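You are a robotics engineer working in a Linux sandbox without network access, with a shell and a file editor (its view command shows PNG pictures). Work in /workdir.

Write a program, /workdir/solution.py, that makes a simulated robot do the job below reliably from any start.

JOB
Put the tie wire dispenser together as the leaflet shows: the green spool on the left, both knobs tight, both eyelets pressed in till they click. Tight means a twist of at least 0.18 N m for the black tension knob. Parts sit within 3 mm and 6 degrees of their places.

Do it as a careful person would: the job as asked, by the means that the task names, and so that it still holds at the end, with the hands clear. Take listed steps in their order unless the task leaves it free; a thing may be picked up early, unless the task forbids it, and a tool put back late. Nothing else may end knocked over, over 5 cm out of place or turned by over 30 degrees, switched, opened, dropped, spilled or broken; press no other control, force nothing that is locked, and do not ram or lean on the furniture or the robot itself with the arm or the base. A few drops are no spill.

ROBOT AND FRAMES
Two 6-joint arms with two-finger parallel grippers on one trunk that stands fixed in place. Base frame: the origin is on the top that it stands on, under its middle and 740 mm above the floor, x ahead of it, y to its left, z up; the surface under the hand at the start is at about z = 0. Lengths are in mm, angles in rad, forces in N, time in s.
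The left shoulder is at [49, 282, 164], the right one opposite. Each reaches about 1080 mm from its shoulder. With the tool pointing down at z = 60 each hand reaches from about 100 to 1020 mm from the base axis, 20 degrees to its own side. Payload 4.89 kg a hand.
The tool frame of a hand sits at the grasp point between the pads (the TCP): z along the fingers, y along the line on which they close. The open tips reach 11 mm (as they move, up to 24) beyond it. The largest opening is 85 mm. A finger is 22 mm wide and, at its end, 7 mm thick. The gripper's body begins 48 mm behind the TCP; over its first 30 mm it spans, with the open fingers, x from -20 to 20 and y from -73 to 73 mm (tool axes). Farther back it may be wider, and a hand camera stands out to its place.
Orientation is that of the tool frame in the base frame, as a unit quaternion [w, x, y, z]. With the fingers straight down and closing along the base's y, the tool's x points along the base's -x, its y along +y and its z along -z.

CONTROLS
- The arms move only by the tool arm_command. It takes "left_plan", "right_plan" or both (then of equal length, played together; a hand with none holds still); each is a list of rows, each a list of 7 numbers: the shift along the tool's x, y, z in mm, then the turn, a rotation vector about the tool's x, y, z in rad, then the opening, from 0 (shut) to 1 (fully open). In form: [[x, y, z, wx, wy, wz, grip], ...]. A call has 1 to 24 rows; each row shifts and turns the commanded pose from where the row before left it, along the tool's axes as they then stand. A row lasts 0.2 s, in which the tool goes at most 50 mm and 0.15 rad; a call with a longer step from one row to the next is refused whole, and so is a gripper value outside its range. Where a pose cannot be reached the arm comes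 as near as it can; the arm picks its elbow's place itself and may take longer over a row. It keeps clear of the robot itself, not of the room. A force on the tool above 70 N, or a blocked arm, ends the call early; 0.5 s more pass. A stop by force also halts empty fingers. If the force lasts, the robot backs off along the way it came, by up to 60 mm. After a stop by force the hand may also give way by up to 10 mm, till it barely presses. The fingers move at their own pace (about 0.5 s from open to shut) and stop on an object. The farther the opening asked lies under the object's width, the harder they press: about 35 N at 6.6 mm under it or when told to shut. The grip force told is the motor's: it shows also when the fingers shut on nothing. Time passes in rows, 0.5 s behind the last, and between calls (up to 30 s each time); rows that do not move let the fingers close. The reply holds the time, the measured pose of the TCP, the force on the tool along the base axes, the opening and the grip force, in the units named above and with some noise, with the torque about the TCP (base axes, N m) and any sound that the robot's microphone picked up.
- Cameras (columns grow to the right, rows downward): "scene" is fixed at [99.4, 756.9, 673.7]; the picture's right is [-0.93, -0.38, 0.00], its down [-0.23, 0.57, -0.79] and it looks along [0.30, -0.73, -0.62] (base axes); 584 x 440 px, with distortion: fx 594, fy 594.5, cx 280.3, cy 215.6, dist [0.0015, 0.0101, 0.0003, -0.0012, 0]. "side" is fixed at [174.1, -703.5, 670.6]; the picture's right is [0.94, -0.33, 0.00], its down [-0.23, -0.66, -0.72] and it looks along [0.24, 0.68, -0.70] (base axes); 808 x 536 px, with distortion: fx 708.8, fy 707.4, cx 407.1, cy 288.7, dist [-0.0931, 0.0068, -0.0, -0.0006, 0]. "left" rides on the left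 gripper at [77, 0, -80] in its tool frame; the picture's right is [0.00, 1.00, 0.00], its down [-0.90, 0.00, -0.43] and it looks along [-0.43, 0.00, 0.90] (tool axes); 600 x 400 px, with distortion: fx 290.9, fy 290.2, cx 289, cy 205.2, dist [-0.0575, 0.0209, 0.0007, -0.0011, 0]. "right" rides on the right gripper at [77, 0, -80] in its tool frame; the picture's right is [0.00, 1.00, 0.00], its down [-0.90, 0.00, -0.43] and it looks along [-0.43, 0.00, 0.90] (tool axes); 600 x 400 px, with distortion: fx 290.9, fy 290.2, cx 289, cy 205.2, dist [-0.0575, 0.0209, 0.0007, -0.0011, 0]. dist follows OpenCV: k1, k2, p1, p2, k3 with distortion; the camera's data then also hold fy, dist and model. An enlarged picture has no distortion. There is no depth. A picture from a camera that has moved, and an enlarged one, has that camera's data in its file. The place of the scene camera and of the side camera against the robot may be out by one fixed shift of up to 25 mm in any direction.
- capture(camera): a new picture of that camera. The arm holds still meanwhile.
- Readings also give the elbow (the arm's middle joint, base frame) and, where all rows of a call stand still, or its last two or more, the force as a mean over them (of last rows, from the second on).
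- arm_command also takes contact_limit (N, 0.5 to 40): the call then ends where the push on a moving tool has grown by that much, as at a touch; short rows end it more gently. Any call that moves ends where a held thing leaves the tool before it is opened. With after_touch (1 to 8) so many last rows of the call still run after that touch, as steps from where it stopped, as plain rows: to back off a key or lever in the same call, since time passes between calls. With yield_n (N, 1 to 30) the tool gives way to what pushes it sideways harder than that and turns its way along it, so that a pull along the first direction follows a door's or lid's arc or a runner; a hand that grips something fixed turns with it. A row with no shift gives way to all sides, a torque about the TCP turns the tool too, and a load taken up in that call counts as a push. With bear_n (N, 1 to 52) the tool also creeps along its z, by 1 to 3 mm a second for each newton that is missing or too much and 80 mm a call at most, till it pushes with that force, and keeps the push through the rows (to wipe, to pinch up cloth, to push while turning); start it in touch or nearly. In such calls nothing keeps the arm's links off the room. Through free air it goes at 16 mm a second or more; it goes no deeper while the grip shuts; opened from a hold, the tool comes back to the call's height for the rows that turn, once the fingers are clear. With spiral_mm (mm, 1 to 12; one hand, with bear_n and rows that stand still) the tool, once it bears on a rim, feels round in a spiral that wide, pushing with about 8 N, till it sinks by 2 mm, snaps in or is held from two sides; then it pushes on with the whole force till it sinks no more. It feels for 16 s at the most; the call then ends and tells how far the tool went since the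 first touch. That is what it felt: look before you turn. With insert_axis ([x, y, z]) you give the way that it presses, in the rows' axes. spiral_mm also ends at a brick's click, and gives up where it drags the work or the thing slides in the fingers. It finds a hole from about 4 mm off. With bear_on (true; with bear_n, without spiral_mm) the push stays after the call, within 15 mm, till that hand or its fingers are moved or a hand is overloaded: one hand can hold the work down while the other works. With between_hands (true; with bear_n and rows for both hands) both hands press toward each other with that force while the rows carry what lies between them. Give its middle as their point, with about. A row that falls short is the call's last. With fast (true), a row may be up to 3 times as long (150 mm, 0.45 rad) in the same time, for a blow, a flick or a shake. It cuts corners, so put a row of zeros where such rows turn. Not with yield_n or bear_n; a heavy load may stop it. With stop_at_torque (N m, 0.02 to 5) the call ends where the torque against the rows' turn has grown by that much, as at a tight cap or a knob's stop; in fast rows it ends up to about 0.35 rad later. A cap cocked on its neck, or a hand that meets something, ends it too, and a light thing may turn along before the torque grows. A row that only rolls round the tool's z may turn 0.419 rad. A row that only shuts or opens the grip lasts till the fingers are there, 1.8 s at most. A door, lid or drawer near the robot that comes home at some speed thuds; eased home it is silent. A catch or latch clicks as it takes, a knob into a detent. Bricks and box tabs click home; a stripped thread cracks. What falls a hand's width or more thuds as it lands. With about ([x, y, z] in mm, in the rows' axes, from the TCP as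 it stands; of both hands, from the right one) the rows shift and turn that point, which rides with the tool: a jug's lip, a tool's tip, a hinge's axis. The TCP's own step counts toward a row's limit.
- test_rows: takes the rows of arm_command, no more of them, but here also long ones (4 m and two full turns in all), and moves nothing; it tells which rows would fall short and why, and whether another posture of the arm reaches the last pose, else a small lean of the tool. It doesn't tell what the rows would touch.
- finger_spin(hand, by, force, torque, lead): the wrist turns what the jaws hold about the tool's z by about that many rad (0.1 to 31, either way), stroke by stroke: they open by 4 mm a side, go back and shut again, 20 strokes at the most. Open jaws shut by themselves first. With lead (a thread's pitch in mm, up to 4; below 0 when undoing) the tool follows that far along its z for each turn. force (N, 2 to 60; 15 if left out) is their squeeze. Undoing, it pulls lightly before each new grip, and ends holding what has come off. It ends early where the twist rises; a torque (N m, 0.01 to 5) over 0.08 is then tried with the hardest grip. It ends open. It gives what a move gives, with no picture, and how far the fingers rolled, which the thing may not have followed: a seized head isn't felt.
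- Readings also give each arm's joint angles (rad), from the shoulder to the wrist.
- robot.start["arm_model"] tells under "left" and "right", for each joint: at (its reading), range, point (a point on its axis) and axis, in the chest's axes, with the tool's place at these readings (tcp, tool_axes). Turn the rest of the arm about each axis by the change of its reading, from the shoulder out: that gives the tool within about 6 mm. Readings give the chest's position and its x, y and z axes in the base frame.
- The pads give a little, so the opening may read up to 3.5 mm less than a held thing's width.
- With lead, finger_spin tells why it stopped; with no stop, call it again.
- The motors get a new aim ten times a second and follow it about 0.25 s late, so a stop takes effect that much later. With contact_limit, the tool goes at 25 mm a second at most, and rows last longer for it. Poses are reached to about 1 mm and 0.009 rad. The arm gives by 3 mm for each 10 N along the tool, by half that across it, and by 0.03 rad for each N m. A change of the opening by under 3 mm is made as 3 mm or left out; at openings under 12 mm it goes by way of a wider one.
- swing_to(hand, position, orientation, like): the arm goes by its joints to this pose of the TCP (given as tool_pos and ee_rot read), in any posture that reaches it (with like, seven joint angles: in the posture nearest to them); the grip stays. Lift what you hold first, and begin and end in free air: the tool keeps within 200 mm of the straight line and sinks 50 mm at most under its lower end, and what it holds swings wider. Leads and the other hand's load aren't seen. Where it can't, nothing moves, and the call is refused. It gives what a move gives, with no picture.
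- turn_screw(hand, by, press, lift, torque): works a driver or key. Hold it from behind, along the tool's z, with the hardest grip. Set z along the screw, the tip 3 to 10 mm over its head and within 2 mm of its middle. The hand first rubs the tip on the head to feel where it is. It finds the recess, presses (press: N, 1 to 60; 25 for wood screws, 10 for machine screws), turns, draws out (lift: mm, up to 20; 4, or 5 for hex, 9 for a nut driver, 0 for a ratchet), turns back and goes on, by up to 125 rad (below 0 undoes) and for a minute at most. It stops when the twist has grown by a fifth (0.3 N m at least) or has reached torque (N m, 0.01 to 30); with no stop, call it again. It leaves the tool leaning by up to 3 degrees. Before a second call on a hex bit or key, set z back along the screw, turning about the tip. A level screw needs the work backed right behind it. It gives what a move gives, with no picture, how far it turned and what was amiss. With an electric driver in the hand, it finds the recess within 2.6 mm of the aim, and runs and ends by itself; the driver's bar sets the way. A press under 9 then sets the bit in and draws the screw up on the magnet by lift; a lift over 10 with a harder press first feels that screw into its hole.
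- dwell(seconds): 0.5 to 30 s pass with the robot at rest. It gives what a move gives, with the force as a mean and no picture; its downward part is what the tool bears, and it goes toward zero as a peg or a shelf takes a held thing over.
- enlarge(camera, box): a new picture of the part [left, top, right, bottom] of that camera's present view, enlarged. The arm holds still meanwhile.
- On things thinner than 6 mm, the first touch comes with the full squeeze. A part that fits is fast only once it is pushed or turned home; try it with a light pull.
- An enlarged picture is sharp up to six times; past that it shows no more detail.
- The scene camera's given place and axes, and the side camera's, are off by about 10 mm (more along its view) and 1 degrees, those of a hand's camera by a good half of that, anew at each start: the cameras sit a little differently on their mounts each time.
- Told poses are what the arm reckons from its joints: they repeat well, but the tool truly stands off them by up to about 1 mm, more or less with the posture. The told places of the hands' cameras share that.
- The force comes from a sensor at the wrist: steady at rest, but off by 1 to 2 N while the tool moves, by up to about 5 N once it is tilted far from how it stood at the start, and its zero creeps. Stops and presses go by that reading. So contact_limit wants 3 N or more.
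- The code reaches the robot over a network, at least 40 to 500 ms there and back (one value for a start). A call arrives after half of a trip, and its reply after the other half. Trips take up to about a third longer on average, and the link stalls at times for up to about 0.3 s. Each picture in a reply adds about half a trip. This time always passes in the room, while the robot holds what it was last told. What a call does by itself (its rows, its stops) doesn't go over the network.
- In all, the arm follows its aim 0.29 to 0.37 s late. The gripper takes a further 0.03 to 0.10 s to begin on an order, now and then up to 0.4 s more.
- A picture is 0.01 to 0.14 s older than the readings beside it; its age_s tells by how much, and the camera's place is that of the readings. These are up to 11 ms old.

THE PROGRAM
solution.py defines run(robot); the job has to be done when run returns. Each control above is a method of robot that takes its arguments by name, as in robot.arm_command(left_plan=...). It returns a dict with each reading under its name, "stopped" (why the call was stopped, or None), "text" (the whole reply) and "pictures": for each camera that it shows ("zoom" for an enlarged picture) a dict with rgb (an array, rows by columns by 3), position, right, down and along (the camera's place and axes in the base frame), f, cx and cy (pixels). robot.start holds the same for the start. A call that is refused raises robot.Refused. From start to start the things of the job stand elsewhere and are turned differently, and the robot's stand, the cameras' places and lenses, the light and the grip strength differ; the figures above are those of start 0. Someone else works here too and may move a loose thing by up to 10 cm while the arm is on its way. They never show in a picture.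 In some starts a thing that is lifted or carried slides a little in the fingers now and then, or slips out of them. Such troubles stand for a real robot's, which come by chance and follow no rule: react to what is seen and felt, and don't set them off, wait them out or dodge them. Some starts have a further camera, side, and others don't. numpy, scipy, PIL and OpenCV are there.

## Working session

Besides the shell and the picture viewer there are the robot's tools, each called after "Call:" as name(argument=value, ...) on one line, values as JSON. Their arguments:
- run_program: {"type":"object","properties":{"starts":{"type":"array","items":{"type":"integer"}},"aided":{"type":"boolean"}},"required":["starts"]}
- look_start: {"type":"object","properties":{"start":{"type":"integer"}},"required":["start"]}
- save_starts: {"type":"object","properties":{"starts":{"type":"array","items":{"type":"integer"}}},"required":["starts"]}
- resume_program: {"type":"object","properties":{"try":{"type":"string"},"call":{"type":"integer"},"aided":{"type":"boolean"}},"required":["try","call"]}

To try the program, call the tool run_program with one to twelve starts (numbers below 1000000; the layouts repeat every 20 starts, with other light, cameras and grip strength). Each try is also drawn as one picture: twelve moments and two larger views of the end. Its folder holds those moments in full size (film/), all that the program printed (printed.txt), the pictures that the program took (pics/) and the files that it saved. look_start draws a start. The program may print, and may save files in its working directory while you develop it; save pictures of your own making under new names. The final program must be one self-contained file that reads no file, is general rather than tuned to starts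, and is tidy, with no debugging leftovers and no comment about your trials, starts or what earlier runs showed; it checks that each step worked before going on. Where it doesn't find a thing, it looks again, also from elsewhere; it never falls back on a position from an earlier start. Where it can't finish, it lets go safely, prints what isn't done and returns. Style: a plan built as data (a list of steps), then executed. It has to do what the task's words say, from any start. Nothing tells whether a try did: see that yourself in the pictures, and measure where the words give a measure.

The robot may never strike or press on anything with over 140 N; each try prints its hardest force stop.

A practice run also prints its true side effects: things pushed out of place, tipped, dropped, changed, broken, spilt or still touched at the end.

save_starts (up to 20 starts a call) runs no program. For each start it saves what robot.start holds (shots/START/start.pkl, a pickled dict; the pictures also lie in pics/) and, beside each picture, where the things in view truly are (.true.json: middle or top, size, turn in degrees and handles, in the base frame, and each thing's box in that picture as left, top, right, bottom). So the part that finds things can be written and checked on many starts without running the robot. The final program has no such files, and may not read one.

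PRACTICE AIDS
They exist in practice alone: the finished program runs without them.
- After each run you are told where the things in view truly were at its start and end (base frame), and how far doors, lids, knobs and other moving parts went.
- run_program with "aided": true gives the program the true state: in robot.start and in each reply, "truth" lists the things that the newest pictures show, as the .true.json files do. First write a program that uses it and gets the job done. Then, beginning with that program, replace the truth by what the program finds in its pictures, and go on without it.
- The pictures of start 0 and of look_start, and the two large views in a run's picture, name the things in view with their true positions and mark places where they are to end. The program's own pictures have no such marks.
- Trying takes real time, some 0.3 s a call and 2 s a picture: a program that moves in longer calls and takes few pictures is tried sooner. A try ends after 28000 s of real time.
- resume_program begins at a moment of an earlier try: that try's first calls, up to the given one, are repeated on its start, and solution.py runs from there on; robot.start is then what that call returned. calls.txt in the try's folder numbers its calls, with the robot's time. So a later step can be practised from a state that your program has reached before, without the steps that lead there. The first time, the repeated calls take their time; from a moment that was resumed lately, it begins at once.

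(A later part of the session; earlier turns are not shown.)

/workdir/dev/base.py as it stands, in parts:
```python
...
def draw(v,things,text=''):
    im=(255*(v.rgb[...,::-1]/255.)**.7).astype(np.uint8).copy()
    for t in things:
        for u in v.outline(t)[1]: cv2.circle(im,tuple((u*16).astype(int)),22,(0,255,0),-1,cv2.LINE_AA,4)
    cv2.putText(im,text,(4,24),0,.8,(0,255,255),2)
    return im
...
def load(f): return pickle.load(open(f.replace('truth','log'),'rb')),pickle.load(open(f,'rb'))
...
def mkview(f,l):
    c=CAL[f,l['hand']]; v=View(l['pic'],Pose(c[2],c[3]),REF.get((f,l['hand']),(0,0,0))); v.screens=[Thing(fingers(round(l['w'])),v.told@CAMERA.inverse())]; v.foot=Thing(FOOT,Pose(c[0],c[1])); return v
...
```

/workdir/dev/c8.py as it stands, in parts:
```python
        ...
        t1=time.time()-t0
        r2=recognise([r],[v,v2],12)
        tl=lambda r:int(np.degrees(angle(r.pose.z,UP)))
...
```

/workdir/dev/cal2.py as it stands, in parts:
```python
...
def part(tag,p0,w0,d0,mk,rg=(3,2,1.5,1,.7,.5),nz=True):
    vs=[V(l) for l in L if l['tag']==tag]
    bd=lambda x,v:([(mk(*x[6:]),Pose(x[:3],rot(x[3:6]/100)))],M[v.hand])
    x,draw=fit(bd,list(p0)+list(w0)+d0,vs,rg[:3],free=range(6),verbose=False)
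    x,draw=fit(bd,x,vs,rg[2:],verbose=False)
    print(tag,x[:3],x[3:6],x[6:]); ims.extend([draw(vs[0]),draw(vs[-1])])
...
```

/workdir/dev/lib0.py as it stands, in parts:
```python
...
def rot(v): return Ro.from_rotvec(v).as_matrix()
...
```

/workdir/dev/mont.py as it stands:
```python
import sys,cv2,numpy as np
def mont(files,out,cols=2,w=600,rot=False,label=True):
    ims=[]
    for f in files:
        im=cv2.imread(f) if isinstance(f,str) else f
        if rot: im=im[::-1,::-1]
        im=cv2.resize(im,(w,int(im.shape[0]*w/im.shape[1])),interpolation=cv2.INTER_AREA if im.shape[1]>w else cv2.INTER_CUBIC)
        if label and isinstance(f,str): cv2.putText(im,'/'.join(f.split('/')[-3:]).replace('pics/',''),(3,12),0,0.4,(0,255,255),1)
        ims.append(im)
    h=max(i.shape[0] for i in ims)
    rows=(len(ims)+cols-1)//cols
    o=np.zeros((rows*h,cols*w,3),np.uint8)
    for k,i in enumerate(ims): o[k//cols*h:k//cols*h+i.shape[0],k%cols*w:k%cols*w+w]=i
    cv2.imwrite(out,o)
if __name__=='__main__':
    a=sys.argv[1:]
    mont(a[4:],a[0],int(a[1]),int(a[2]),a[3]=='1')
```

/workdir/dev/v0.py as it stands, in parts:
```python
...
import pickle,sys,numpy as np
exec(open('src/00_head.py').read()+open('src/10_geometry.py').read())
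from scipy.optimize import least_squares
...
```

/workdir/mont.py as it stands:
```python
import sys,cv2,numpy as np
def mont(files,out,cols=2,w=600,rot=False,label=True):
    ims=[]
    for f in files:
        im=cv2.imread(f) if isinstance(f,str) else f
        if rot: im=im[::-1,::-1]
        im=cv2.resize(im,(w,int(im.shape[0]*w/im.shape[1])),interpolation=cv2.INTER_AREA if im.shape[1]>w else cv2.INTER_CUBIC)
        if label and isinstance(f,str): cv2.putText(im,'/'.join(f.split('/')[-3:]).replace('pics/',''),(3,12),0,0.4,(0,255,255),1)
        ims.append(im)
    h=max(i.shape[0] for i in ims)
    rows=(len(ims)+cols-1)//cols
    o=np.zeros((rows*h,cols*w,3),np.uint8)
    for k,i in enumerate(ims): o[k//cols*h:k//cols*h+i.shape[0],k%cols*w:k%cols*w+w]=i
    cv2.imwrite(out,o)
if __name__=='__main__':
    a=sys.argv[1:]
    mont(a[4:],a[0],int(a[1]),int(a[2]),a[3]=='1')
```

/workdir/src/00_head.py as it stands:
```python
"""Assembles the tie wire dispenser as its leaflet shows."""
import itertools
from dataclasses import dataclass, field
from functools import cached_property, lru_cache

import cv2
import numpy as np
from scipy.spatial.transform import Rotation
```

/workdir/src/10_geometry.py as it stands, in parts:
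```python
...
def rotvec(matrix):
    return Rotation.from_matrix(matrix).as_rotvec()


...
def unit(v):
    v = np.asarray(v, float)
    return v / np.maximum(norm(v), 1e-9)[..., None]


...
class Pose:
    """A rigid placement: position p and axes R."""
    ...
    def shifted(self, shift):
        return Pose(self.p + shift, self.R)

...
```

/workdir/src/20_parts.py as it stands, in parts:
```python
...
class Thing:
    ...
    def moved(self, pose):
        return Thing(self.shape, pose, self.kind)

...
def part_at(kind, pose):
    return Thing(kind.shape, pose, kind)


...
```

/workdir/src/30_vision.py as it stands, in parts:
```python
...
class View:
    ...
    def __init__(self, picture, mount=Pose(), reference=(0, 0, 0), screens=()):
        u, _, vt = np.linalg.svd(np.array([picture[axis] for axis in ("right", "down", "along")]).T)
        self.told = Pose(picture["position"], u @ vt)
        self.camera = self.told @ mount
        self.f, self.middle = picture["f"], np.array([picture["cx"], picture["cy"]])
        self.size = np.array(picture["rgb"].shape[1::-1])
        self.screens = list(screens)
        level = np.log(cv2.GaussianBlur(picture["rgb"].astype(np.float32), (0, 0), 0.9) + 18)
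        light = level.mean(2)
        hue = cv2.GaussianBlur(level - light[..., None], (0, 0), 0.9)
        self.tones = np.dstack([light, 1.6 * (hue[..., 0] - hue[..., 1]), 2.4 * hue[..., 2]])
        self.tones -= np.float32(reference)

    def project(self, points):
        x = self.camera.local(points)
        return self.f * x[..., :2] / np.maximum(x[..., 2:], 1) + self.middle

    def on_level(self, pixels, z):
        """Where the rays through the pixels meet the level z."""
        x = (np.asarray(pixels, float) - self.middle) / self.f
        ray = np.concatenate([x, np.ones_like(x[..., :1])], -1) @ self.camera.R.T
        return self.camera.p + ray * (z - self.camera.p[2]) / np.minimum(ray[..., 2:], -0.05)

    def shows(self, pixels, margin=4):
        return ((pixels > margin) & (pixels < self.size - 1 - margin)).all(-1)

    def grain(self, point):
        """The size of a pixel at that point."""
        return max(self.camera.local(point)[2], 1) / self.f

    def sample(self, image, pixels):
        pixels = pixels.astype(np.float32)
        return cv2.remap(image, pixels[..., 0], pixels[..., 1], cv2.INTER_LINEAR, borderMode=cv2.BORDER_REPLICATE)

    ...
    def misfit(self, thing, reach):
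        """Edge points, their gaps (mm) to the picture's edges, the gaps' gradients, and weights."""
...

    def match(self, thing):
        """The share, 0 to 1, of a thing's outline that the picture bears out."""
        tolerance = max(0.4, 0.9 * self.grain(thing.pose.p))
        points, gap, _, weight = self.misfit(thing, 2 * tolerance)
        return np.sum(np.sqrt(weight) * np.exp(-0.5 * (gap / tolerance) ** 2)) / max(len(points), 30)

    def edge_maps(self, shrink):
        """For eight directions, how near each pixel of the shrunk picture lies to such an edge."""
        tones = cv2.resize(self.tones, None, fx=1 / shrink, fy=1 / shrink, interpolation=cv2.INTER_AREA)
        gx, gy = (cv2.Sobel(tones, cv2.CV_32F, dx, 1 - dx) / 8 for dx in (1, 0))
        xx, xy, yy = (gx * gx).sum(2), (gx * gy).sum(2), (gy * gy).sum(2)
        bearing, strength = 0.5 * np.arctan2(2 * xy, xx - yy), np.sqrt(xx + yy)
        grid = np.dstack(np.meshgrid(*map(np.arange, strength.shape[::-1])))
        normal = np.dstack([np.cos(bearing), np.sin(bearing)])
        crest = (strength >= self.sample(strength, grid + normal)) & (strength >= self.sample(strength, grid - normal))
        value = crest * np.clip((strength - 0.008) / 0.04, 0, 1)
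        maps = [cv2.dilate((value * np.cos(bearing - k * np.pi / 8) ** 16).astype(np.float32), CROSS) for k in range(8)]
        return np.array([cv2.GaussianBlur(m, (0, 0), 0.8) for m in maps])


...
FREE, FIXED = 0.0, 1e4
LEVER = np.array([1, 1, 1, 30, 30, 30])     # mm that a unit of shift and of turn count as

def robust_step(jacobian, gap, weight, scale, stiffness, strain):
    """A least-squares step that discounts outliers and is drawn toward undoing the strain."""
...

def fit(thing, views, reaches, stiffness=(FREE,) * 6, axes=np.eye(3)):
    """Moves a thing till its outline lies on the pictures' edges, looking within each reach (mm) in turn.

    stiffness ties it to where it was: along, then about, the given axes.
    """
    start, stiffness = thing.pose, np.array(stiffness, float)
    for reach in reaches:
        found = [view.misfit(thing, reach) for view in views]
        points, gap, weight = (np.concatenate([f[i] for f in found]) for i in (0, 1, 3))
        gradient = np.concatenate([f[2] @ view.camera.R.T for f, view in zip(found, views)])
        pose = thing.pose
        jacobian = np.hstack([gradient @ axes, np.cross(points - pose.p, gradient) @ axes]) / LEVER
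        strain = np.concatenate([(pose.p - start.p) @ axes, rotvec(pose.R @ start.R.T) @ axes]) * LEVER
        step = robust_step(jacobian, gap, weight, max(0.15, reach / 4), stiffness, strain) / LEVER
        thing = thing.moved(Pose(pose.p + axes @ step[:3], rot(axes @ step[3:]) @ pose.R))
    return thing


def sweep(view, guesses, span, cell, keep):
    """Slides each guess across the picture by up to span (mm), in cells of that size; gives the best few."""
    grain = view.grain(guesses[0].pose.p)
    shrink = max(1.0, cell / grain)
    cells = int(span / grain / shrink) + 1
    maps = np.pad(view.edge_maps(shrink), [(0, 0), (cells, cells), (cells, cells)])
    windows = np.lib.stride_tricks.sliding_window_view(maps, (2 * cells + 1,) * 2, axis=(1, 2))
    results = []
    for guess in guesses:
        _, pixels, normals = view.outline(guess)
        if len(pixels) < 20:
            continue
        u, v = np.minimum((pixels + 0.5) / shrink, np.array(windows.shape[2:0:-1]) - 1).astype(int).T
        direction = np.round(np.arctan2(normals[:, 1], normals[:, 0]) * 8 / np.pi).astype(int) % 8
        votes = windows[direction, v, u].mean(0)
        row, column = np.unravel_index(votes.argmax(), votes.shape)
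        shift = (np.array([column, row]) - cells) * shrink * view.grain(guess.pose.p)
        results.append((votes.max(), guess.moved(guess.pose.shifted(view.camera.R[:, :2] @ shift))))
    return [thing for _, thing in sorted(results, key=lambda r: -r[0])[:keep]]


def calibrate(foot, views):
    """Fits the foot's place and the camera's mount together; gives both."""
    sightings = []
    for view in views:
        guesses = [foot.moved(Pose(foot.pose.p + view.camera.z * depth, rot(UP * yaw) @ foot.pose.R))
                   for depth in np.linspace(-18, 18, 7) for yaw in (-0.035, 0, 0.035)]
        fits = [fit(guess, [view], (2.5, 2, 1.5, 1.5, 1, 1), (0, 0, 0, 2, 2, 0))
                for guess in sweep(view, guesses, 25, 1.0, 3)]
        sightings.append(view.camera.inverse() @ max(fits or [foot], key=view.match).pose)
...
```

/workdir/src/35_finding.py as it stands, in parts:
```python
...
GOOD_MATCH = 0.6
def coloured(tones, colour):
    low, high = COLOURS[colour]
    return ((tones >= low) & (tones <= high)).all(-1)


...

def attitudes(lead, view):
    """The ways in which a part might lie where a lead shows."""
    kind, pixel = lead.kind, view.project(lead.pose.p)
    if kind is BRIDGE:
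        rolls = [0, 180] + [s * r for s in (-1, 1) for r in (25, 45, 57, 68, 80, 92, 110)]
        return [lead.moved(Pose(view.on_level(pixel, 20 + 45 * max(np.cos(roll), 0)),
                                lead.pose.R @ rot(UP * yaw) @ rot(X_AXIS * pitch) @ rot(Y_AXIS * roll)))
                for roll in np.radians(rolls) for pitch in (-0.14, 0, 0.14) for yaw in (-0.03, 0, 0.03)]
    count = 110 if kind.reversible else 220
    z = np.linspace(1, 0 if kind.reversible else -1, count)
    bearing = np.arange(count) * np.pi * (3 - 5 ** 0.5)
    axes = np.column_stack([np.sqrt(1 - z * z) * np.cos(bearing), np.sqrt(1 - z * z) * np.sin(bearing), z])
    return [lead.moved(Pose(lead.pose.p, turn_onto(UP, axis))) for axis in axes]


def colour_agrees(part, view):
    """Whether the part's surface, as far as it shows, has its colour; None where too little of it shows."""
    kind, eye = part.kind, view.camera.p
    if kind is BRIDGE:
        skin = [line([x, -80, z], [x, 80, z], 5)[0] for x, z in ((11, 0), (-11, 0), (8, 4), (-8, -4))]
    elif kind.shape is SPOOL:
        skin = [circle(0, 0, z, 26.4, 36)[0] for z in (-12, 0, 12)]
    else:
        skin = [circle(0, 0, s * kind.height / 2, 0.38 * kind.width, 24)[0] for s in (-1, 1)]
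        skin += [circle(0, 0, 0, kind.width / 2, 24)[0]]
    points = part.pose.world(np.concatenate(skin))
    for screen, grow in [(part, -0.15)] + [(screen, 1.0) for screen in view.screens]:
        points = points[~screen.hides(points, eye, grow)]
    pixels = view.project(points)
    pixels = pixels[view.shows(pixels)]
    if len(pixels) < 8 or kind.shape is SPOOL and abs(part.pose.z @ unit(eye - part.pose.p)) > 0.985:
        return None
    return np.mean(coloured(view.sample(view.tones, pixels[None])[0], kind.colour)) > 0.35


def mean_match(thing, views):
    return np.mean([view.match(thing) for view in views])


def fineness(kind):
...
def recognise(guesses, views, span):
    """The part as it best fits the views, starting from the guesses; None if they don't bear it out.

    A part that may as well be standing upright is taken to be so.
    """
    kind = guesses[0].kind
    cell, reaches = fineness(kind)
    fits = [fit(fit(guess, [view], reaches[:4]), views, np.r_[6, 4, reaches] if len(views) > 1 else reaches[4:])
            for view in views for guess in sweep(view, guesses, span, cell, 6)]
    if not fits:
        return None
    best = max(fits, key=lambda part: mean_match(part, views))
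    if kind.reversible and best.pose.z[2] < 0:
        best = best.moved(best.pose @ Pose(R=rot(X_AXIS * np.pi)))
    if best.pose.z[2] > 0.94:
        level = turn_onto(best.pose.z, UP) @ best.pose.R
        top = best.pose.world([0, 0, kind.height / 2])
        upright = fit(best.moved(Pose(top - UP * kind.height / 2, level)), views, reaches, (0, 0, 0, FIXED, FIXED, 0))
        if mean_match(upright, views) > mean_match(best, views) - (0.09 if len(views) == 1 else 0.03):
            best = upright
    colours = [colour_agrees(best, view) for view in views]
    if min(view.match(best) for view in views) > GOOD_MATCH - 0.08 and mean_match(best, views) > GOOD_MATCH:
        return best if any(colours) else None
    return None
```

View /workdir/v/a.png

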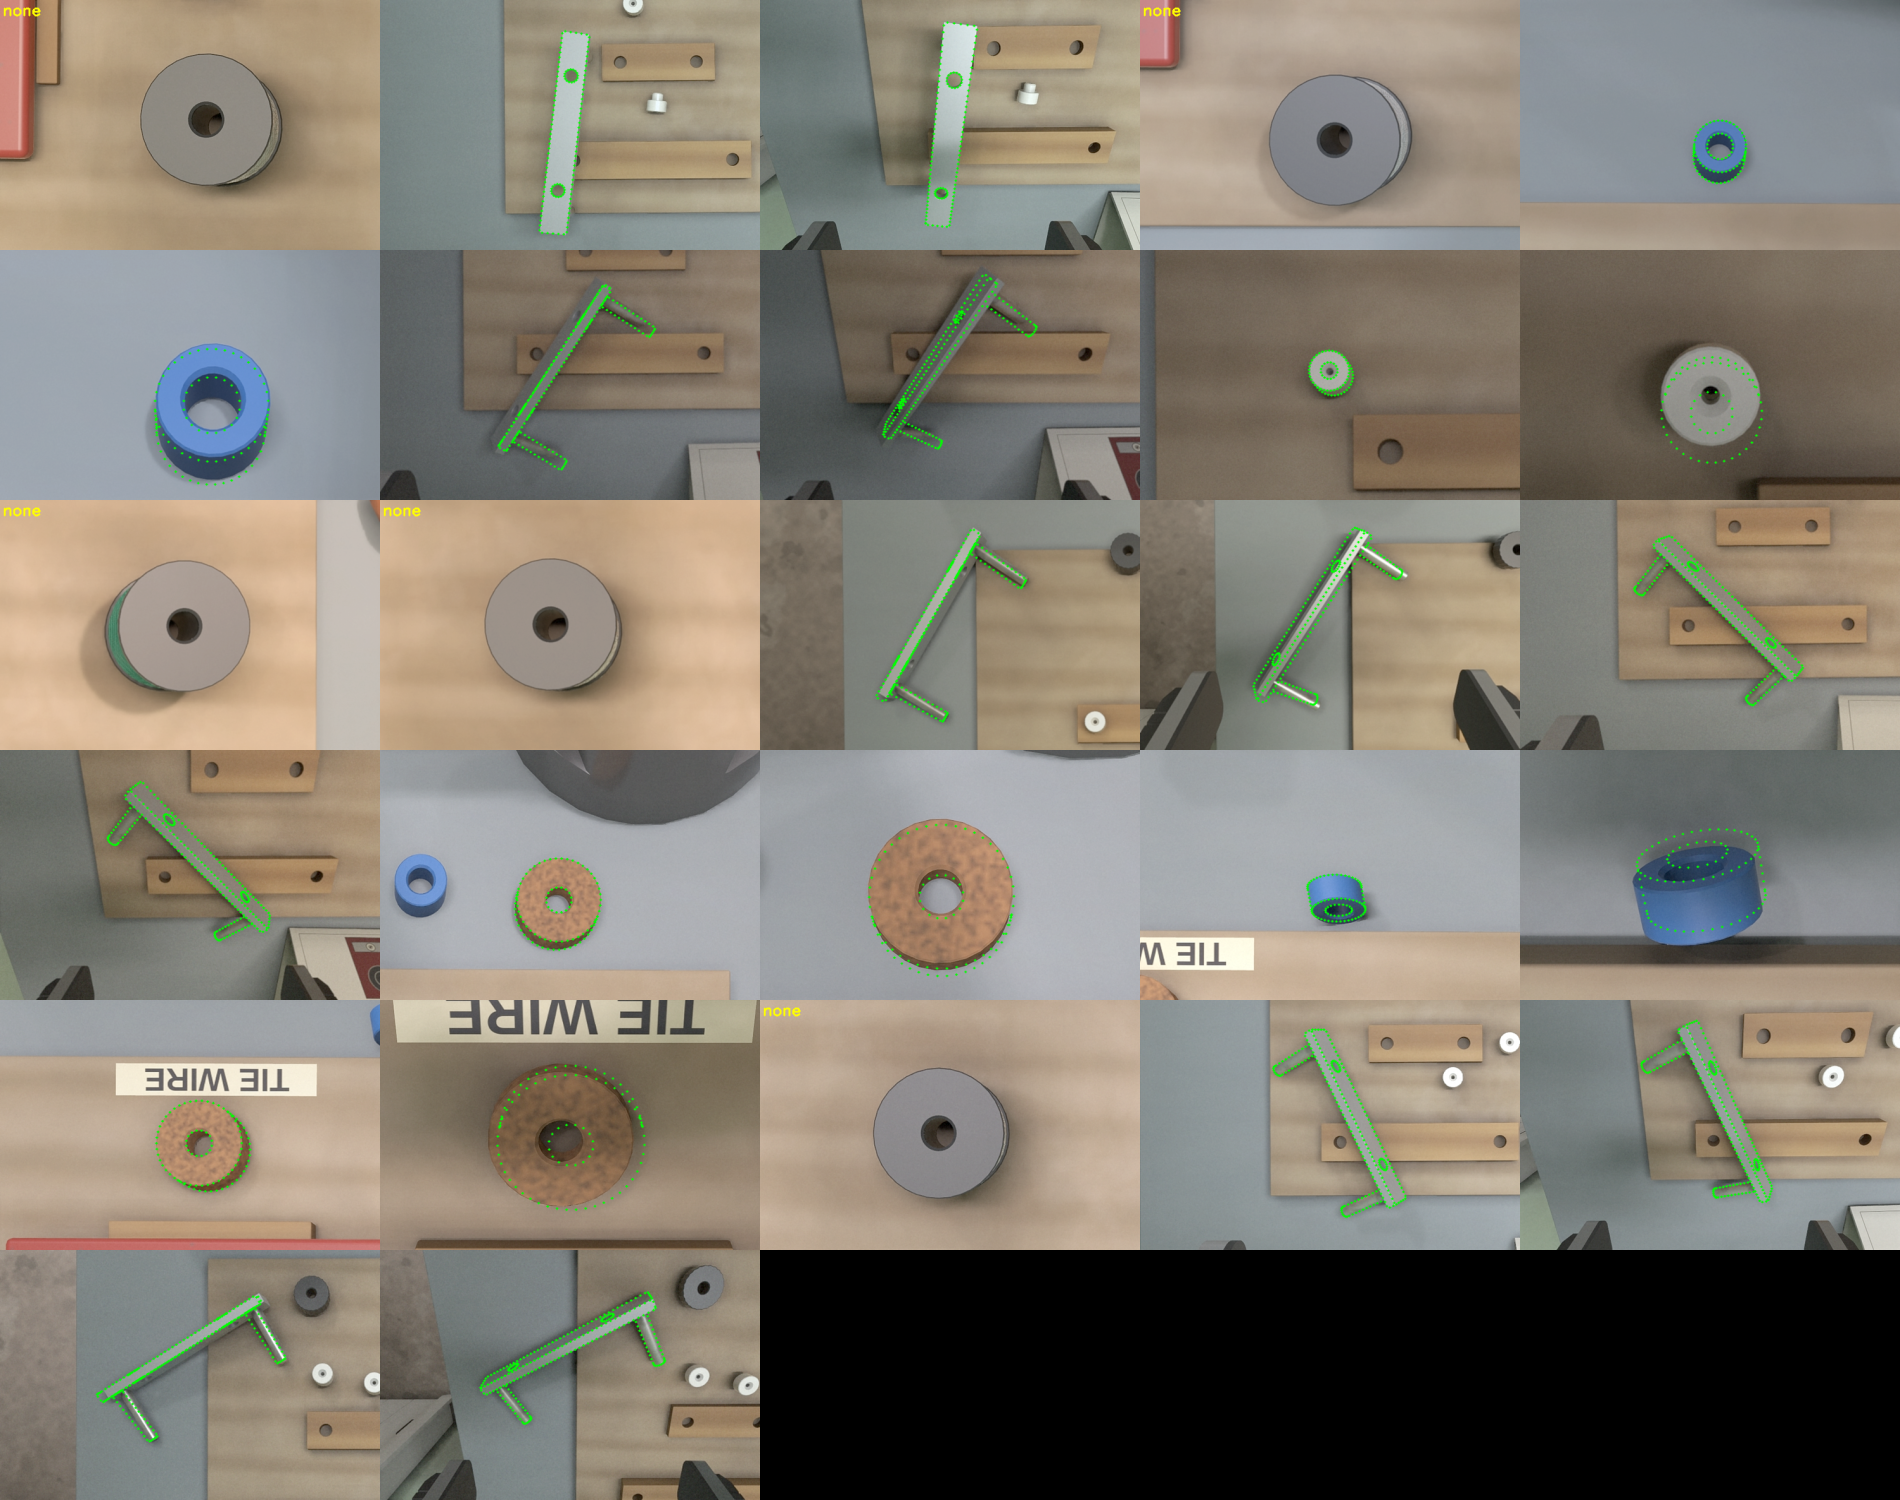

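```bash
cd /workdir && python - <<'EOF'
s=open('src/00_head.py').read()
s=s.replace("from scipy.spatial.transform","from scipy.linalg import block_diag\nfrom scipy.spatial.transform")
open('src/00_head.py','w').write(s)
s=open('src/30_vision.py').read()
s=s.replace('''        self.tones -= np.float32(reference)
''','''        self.tones -= np.float32(reference)
        self.edge_maps = lru_cache(4)(self.edge_maps)
''')
a=s.index('    def match('); b=s.index('    def edge_maps')
s=s[:a]+'''    def match(self, thing):
        """The share, 0 to 1, of a thing's outline that the picture bears out, give or take a millimetre."""
        tolerance = max(0.4, 0.9 * self.grain(thing.pose.p))
        thing = fit(thing, [self], (1.5,), (1, 1) + (FIXED,) * 4, self.camera.R)
        points, gap, _, weight = self.misfit(thing, 2 * tolerance)
        return np.sum(np.sqrt(weight) * np.exp(-0.5 * (gap / tolerance) ** 2)) / max(len(points), 30)

'''+s[b:]
a=s.index('def fit('); b=s.index('def sweep')
s=s[:a]+'''def fit(thing, views, reaches, stiffness=(FREE,) * 6, axes=np.eye(3)):
    """Moves a thing till its outline lies on the pictures' edges, looking within each reach (mm) in turn.

    stiffness ties it to where it was: along, then about, the given axes.
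    Several pictures may disagree a little: each is given an offset of its own.
    """
    start, offsets = thing.pose, np.zeros((len(views), 2))
    stiffness = np.concatenate([stiffness, np.full(offsets.size, 4.0 if len(views) > 1 else FIXED)])
    for reach in reaches:
        pose = thing.pose
        found = [view.misfit(thing.moved(pose.shifted(view.camera.R[:, :2] @ offset)), reach)
                 for view, offset in zip(views, offsets)]
        points, gap, weight = (np.concatenate([f[i] for f in found]) for i in (0, 1, 3))
        gradient = np.concatenate([f[2] @ view.camera.R.T for f, view in zip(found, views)])
        jacobian = np.hstack([gradient @ axes, np.cross(points - pose.p, gradient) @ axes / LEVER,
                              block_diag(*[f[2][:, :2] for f in found])])
        strain = np.concatenate([(pose.p - start.p) @ axes, rotvec(pose.R @ start.R.T) @ axes * LEVER, *offsets])
        step = robust_step(jacobian, gap, weight, max(0.15, reach / 4), stiffness, strain)
        thing = thing.moved(Pose(pose.p + axes @ step[:3], rot(axes @ step[3:6] / LEVER) @ pose.R))
        offsets += step[6:].reshape(-1, 2)
    return thing


'''+s[b:]
s=s.replace('''LEVER = np.array([1, 1, 1, 30, 30, 30])     # mm that a unit of shift and of turn count as''','''LEVER = 30.0        # mm that a turn of one radian counts as''')
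s=s.replace("shrink = max(1.0, cell / grain)","shrink = max(1.0, round(2 * cell / grain) / 2)")
s=s.replace('''def calibrate(''','''def triangulate(guess, views, span, cell):
    """Moves a guess to where the rays meet along which it best fits each picture."""
    normal, moment = np.eye(3) / 200, guess.pose.p / 200
    for view in views:
        for seen in sweep(view, [guess], span, cell, 1):
            ray = unit(seen.pose.p - view.camera.p)
            across = np.eye(3) - np.outer(ray, ray)
            normal, moment = normal + across, moment + across @ seen.pose.p
    return guess.moved(Pose(np.linalg.solve(normal, moment), guess.pose.R))


def calibrate(''')
open('src/30_vision.py','w').write(s)
s=open('src/35_finding.py').read()
a=s.index('    pixels = pixels[view.shows(pixels)]\n    if len(pixels) < 8'); b=s.index('def mean_match')
s=s[:a]+'''    pixels = pixels[view.shows(pixels)]
    if len(pixels) < 8 or kind.shape is SPOOL and abs(part.pose.z @ unit(eye - part.pose.p)) > 0.982:
        return False
    tones = view.sample(view.tones, pixels[None])[0]
    if kind is BARE_SPOOL:
        return np.mean(coloured(tones, GREEN_SPOOL.colour)) < 0.05
    return np.mean(coloured(tones, kind.colour)) > 0.35


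'''+s[b:]
s=s.replace('''Whether the part's surface, as far as it shows, has its colour; None where too little of it shows.''','''Whether enough of the part's surface shows to tell that it has its colour.''')
s=s.replace('''    fits = [fit(fit(guess, [view], reaches[:4]), views, np.r_[6, 4, reaches] if len(views) > 1 else reaches[4:])
            for view in views for guess in sweep(view, guesses, span, cell, 6)]
''','''    sightings = [fit(guess, [view], reaches[:5]) for view in views for guess in sweep(view, guesses, span, cell, 7)]
    fits = [fit(triangulate(sighting, views, 15, cell), views, reaches[1:]) for sighting in sightings]
''')
a=s.index('    colours = [colour_agrees')
s=s[:a]+'''    matches = [view.match(best) for view in views]
    if min(matches) > GOOD_MATCH - 0.08 and np.mean(matches) > GOOD_MATCH:
        return best if any(colour_agrees(best, view) for view in views) else None
    return None
'''
open('src/35_finding.py','w').write(s)
s=open('dev/c8.py').read()
s=s.replace("r2=recognise([r],[v,v2],12)","r2=recognise(attitudes(r,v2),[v,v2],30)")
open('dev/c8.py','w').write(s)
s=open('src/35_finding.py').read()
a=s.index('def attitudes'); b=s.index("    count = 110 if")
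s=s[:a]+'''def attitudes(lead, view):
    """The ways in which a part might lie where a lead shows."""
    kind, pixel = lead.kind, view.project(lead.pose.p)
    if kind is BRIDGE:
        bearing = np.arctan2(-lead.pose.R[0, 1], lead.pose.R[1, 1])
        rolls = [0, 180] + [s * r for s in (-1, 1) for r in (25, 45, 57, 68, 80, 92, 110)]
        return [lead.moved(Pose(view.on_level(pixel, 20 + 45 * max(np.cos(roll), 0)),
                                rot(UP * (bearing + yaw)) @ rot(X_AXIS * pitch) @ rot(Y_AXIS * roll)))
                for roll in np.radians(rolls) for pitch in (-0.14, 0, 0.14) for yaw in (-0.03, 0, 0.03)]
'''+s[b:]
open('src/35_finding.py','w').write(s)
EOF
python dev/c8.py
```

```text
20 thrust collar  47 45 [-2.61  1.36 -4.89] 0.86 0.2 | (46, array([-1.99,  1.29, -3.46]), np.float64(0.86), np.float64(0.9))
20 bare spool NONE 0
20 guide bridge   0 13 [ 0.65 -0.85 22.08] 0.92 0.4 | (0, array([ 0.76,  0.28, 24.18]), np.float64(0.75), np.float64(0.95))
20 guide eyelet   90 93 [ 3.49 -0.24 -2.49] 0.91 0.3 | (92, array([ 3.49, -0.27, -1.89]), np.float64(0.91), np.float64(0.79))
20 tension knob   57 57 [2.23 1.21 6.25] 0.9 0.3 | (57, array([-2.5 ,  0.08, -2.81]), np.float64(0.91), np.float64(0.84))
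22 bare spool NONE 0
22 guide bridge   56 82 [ -6.32 -16.57  -8.36] 0.82 0.4 | (56, array([ -8.75, -17.97,  12.93]), np.float64(0.73), np.float64(0.79))
22 tension knob   0 0 [ 2.32 -1.37  3.03] 0.81 0.3 | (0, array([ 1.92, -1.01,  3.11]), np.float64(0.8), np.float64(0.92))
27 green spool NONE 0
27 thrust collar  0 0 [ 0.2   1.22 -1.35] 0.87 0.2 | (1, array([-0.51,  1.25, -2.05]), np.float64(0.91), np.float64(0.96))
27 bare spool NONE 0
27 guide bridge   82 61 [-12.36 -18.22  15.75] 0.8 0.5 | (81, array([-14.33, -20.93,   1.1 ]), np.float64(0.67), np.float64(0.75))
27 guide eyelet   90 95 [-0.28  1.18  5.89] 0.81 0.3 | (90, array([-2.41,  2.58, -1.94]), np.float64(0.73), np.float64(0.91))
27 guide eyelet   0 11 [-1.13  0.23  5.25] 0.96 0.3 | (0, array([-0.71,  0.41,  3.1 ]), np.float64(0.82), np.float64(0.93))
29 brake pad      23 22 [-0.08 -0.75 -1.99] 0.9 0.2 | (22, array([ 0.05, -0.81, -1.69]), np.float64(0.9), np.float64(0.94))
29 green spool    90 89 [-0.12 -0.33 -3.65] 0.87 0.3 | (89, array([-0.35, -0.88, -2.07]), np.float64(0.86), np.float64(0.88))
29 guide bridge   66 95 [-10.41  12.29 -11.85] 0.83 0.4 | (66, array([-15.51,  16.73,   7.6 ]), np.float64(0.74), np.float64(0.74))
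31 brake pad      0 0 [ 3.54  1.41 -0.28] 0.91 0.2 | (0, array([ 1.96,  1.4 , -2.01]), np.float64(0.9), np.float64(0.91))
31 green spool    0 0 [ 2.74 -2.02  5.14] 0.85 0.3 | (1, array([ 1.97,  0.41, -0.95]), np.float64(0.77), np.float64(0.78))
31 thrust collar  90 88 [ 0.34  1.61 -1.46] 0.77 0.2 | None
31 bare spool NONE 0
31 thrust collar  180 0 [ 2.15  1.76 -1.4 ] 0.91 0.2 | (0, array([ 1.4 ,  1.47, -2.25]), np.float64(0.91), np.float64(0.94))
31 guide bridge   66 67 [-10.39  20.13   8.03] 0.83 0.4 | (67, array([-10.1 ,  20.39,   8.35]), np.float64(0.82), np.float64(0.81))
31 tension knob   29 30 [1.65 1.35 5.62] 0.75 0.2 | (30, array([-0.63,  0.61,  1.11]), np.float64(0.76), np.float64(0.88))
34 green spool    24 24 [-0.31 -0.53  2.43] 0.79 0.2 | (24, array([ 0.09, -0.12, -0.66]), np.float64(0.74), np.float64(0.84))
34 guide bridge   81 64 [-20.6  -15.07   7.33] 0.83 0.4 | (80, array([-20.82, -12.51,   2.89]), np.float64(0.76), np.float64(0.77))
34 tension knob   28 29 [ 2.23 -0.46  6.56] 0.77 0.3 | (29, array([-0.32,  0.34,  1.69]), np.float64(0.75), np.float64(0.91))
```

```bash
cd /workdir && cat > dev/c9.py <<'EOF'
exec(open('dev/base.py').read())
GOOD_MATCH=0.2
f='runs/008_start31/truth.pkl'; L,T=load(f)
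ls=[l for l in L if 'thing' in l and l['thing']['tilt']==90 and 'collar' in l['thing']['name']]
vs=[mkview(f,l) for l in ls]; c=ls[0]['thing']['centre']
ca=colour_agrees
colour_agrees=lambda *a:True
r=recognise(attitudes(part_at(COLLAR,Pose(c)),vs[1]),vs,30); print(r.pose.p-c,r.pose.z,[(v.match(r),ca(r,v)) for v in vs],[v.camera.p for v in vs])
mont([draw(v,[r]) for v in vs],'v/a.png',2,600)
EOF
python dev/c9.py
```

```text
[1.47 0.53 0.26] [-0.98 -0.17  0.01] [(np.float64(0.4767147163493837), np.True_), (np.float64(0.880603510073289), np.True_)] [array([454.65, 292.94, 523.36]), array([119.44, 122.34, 218.54])]
```

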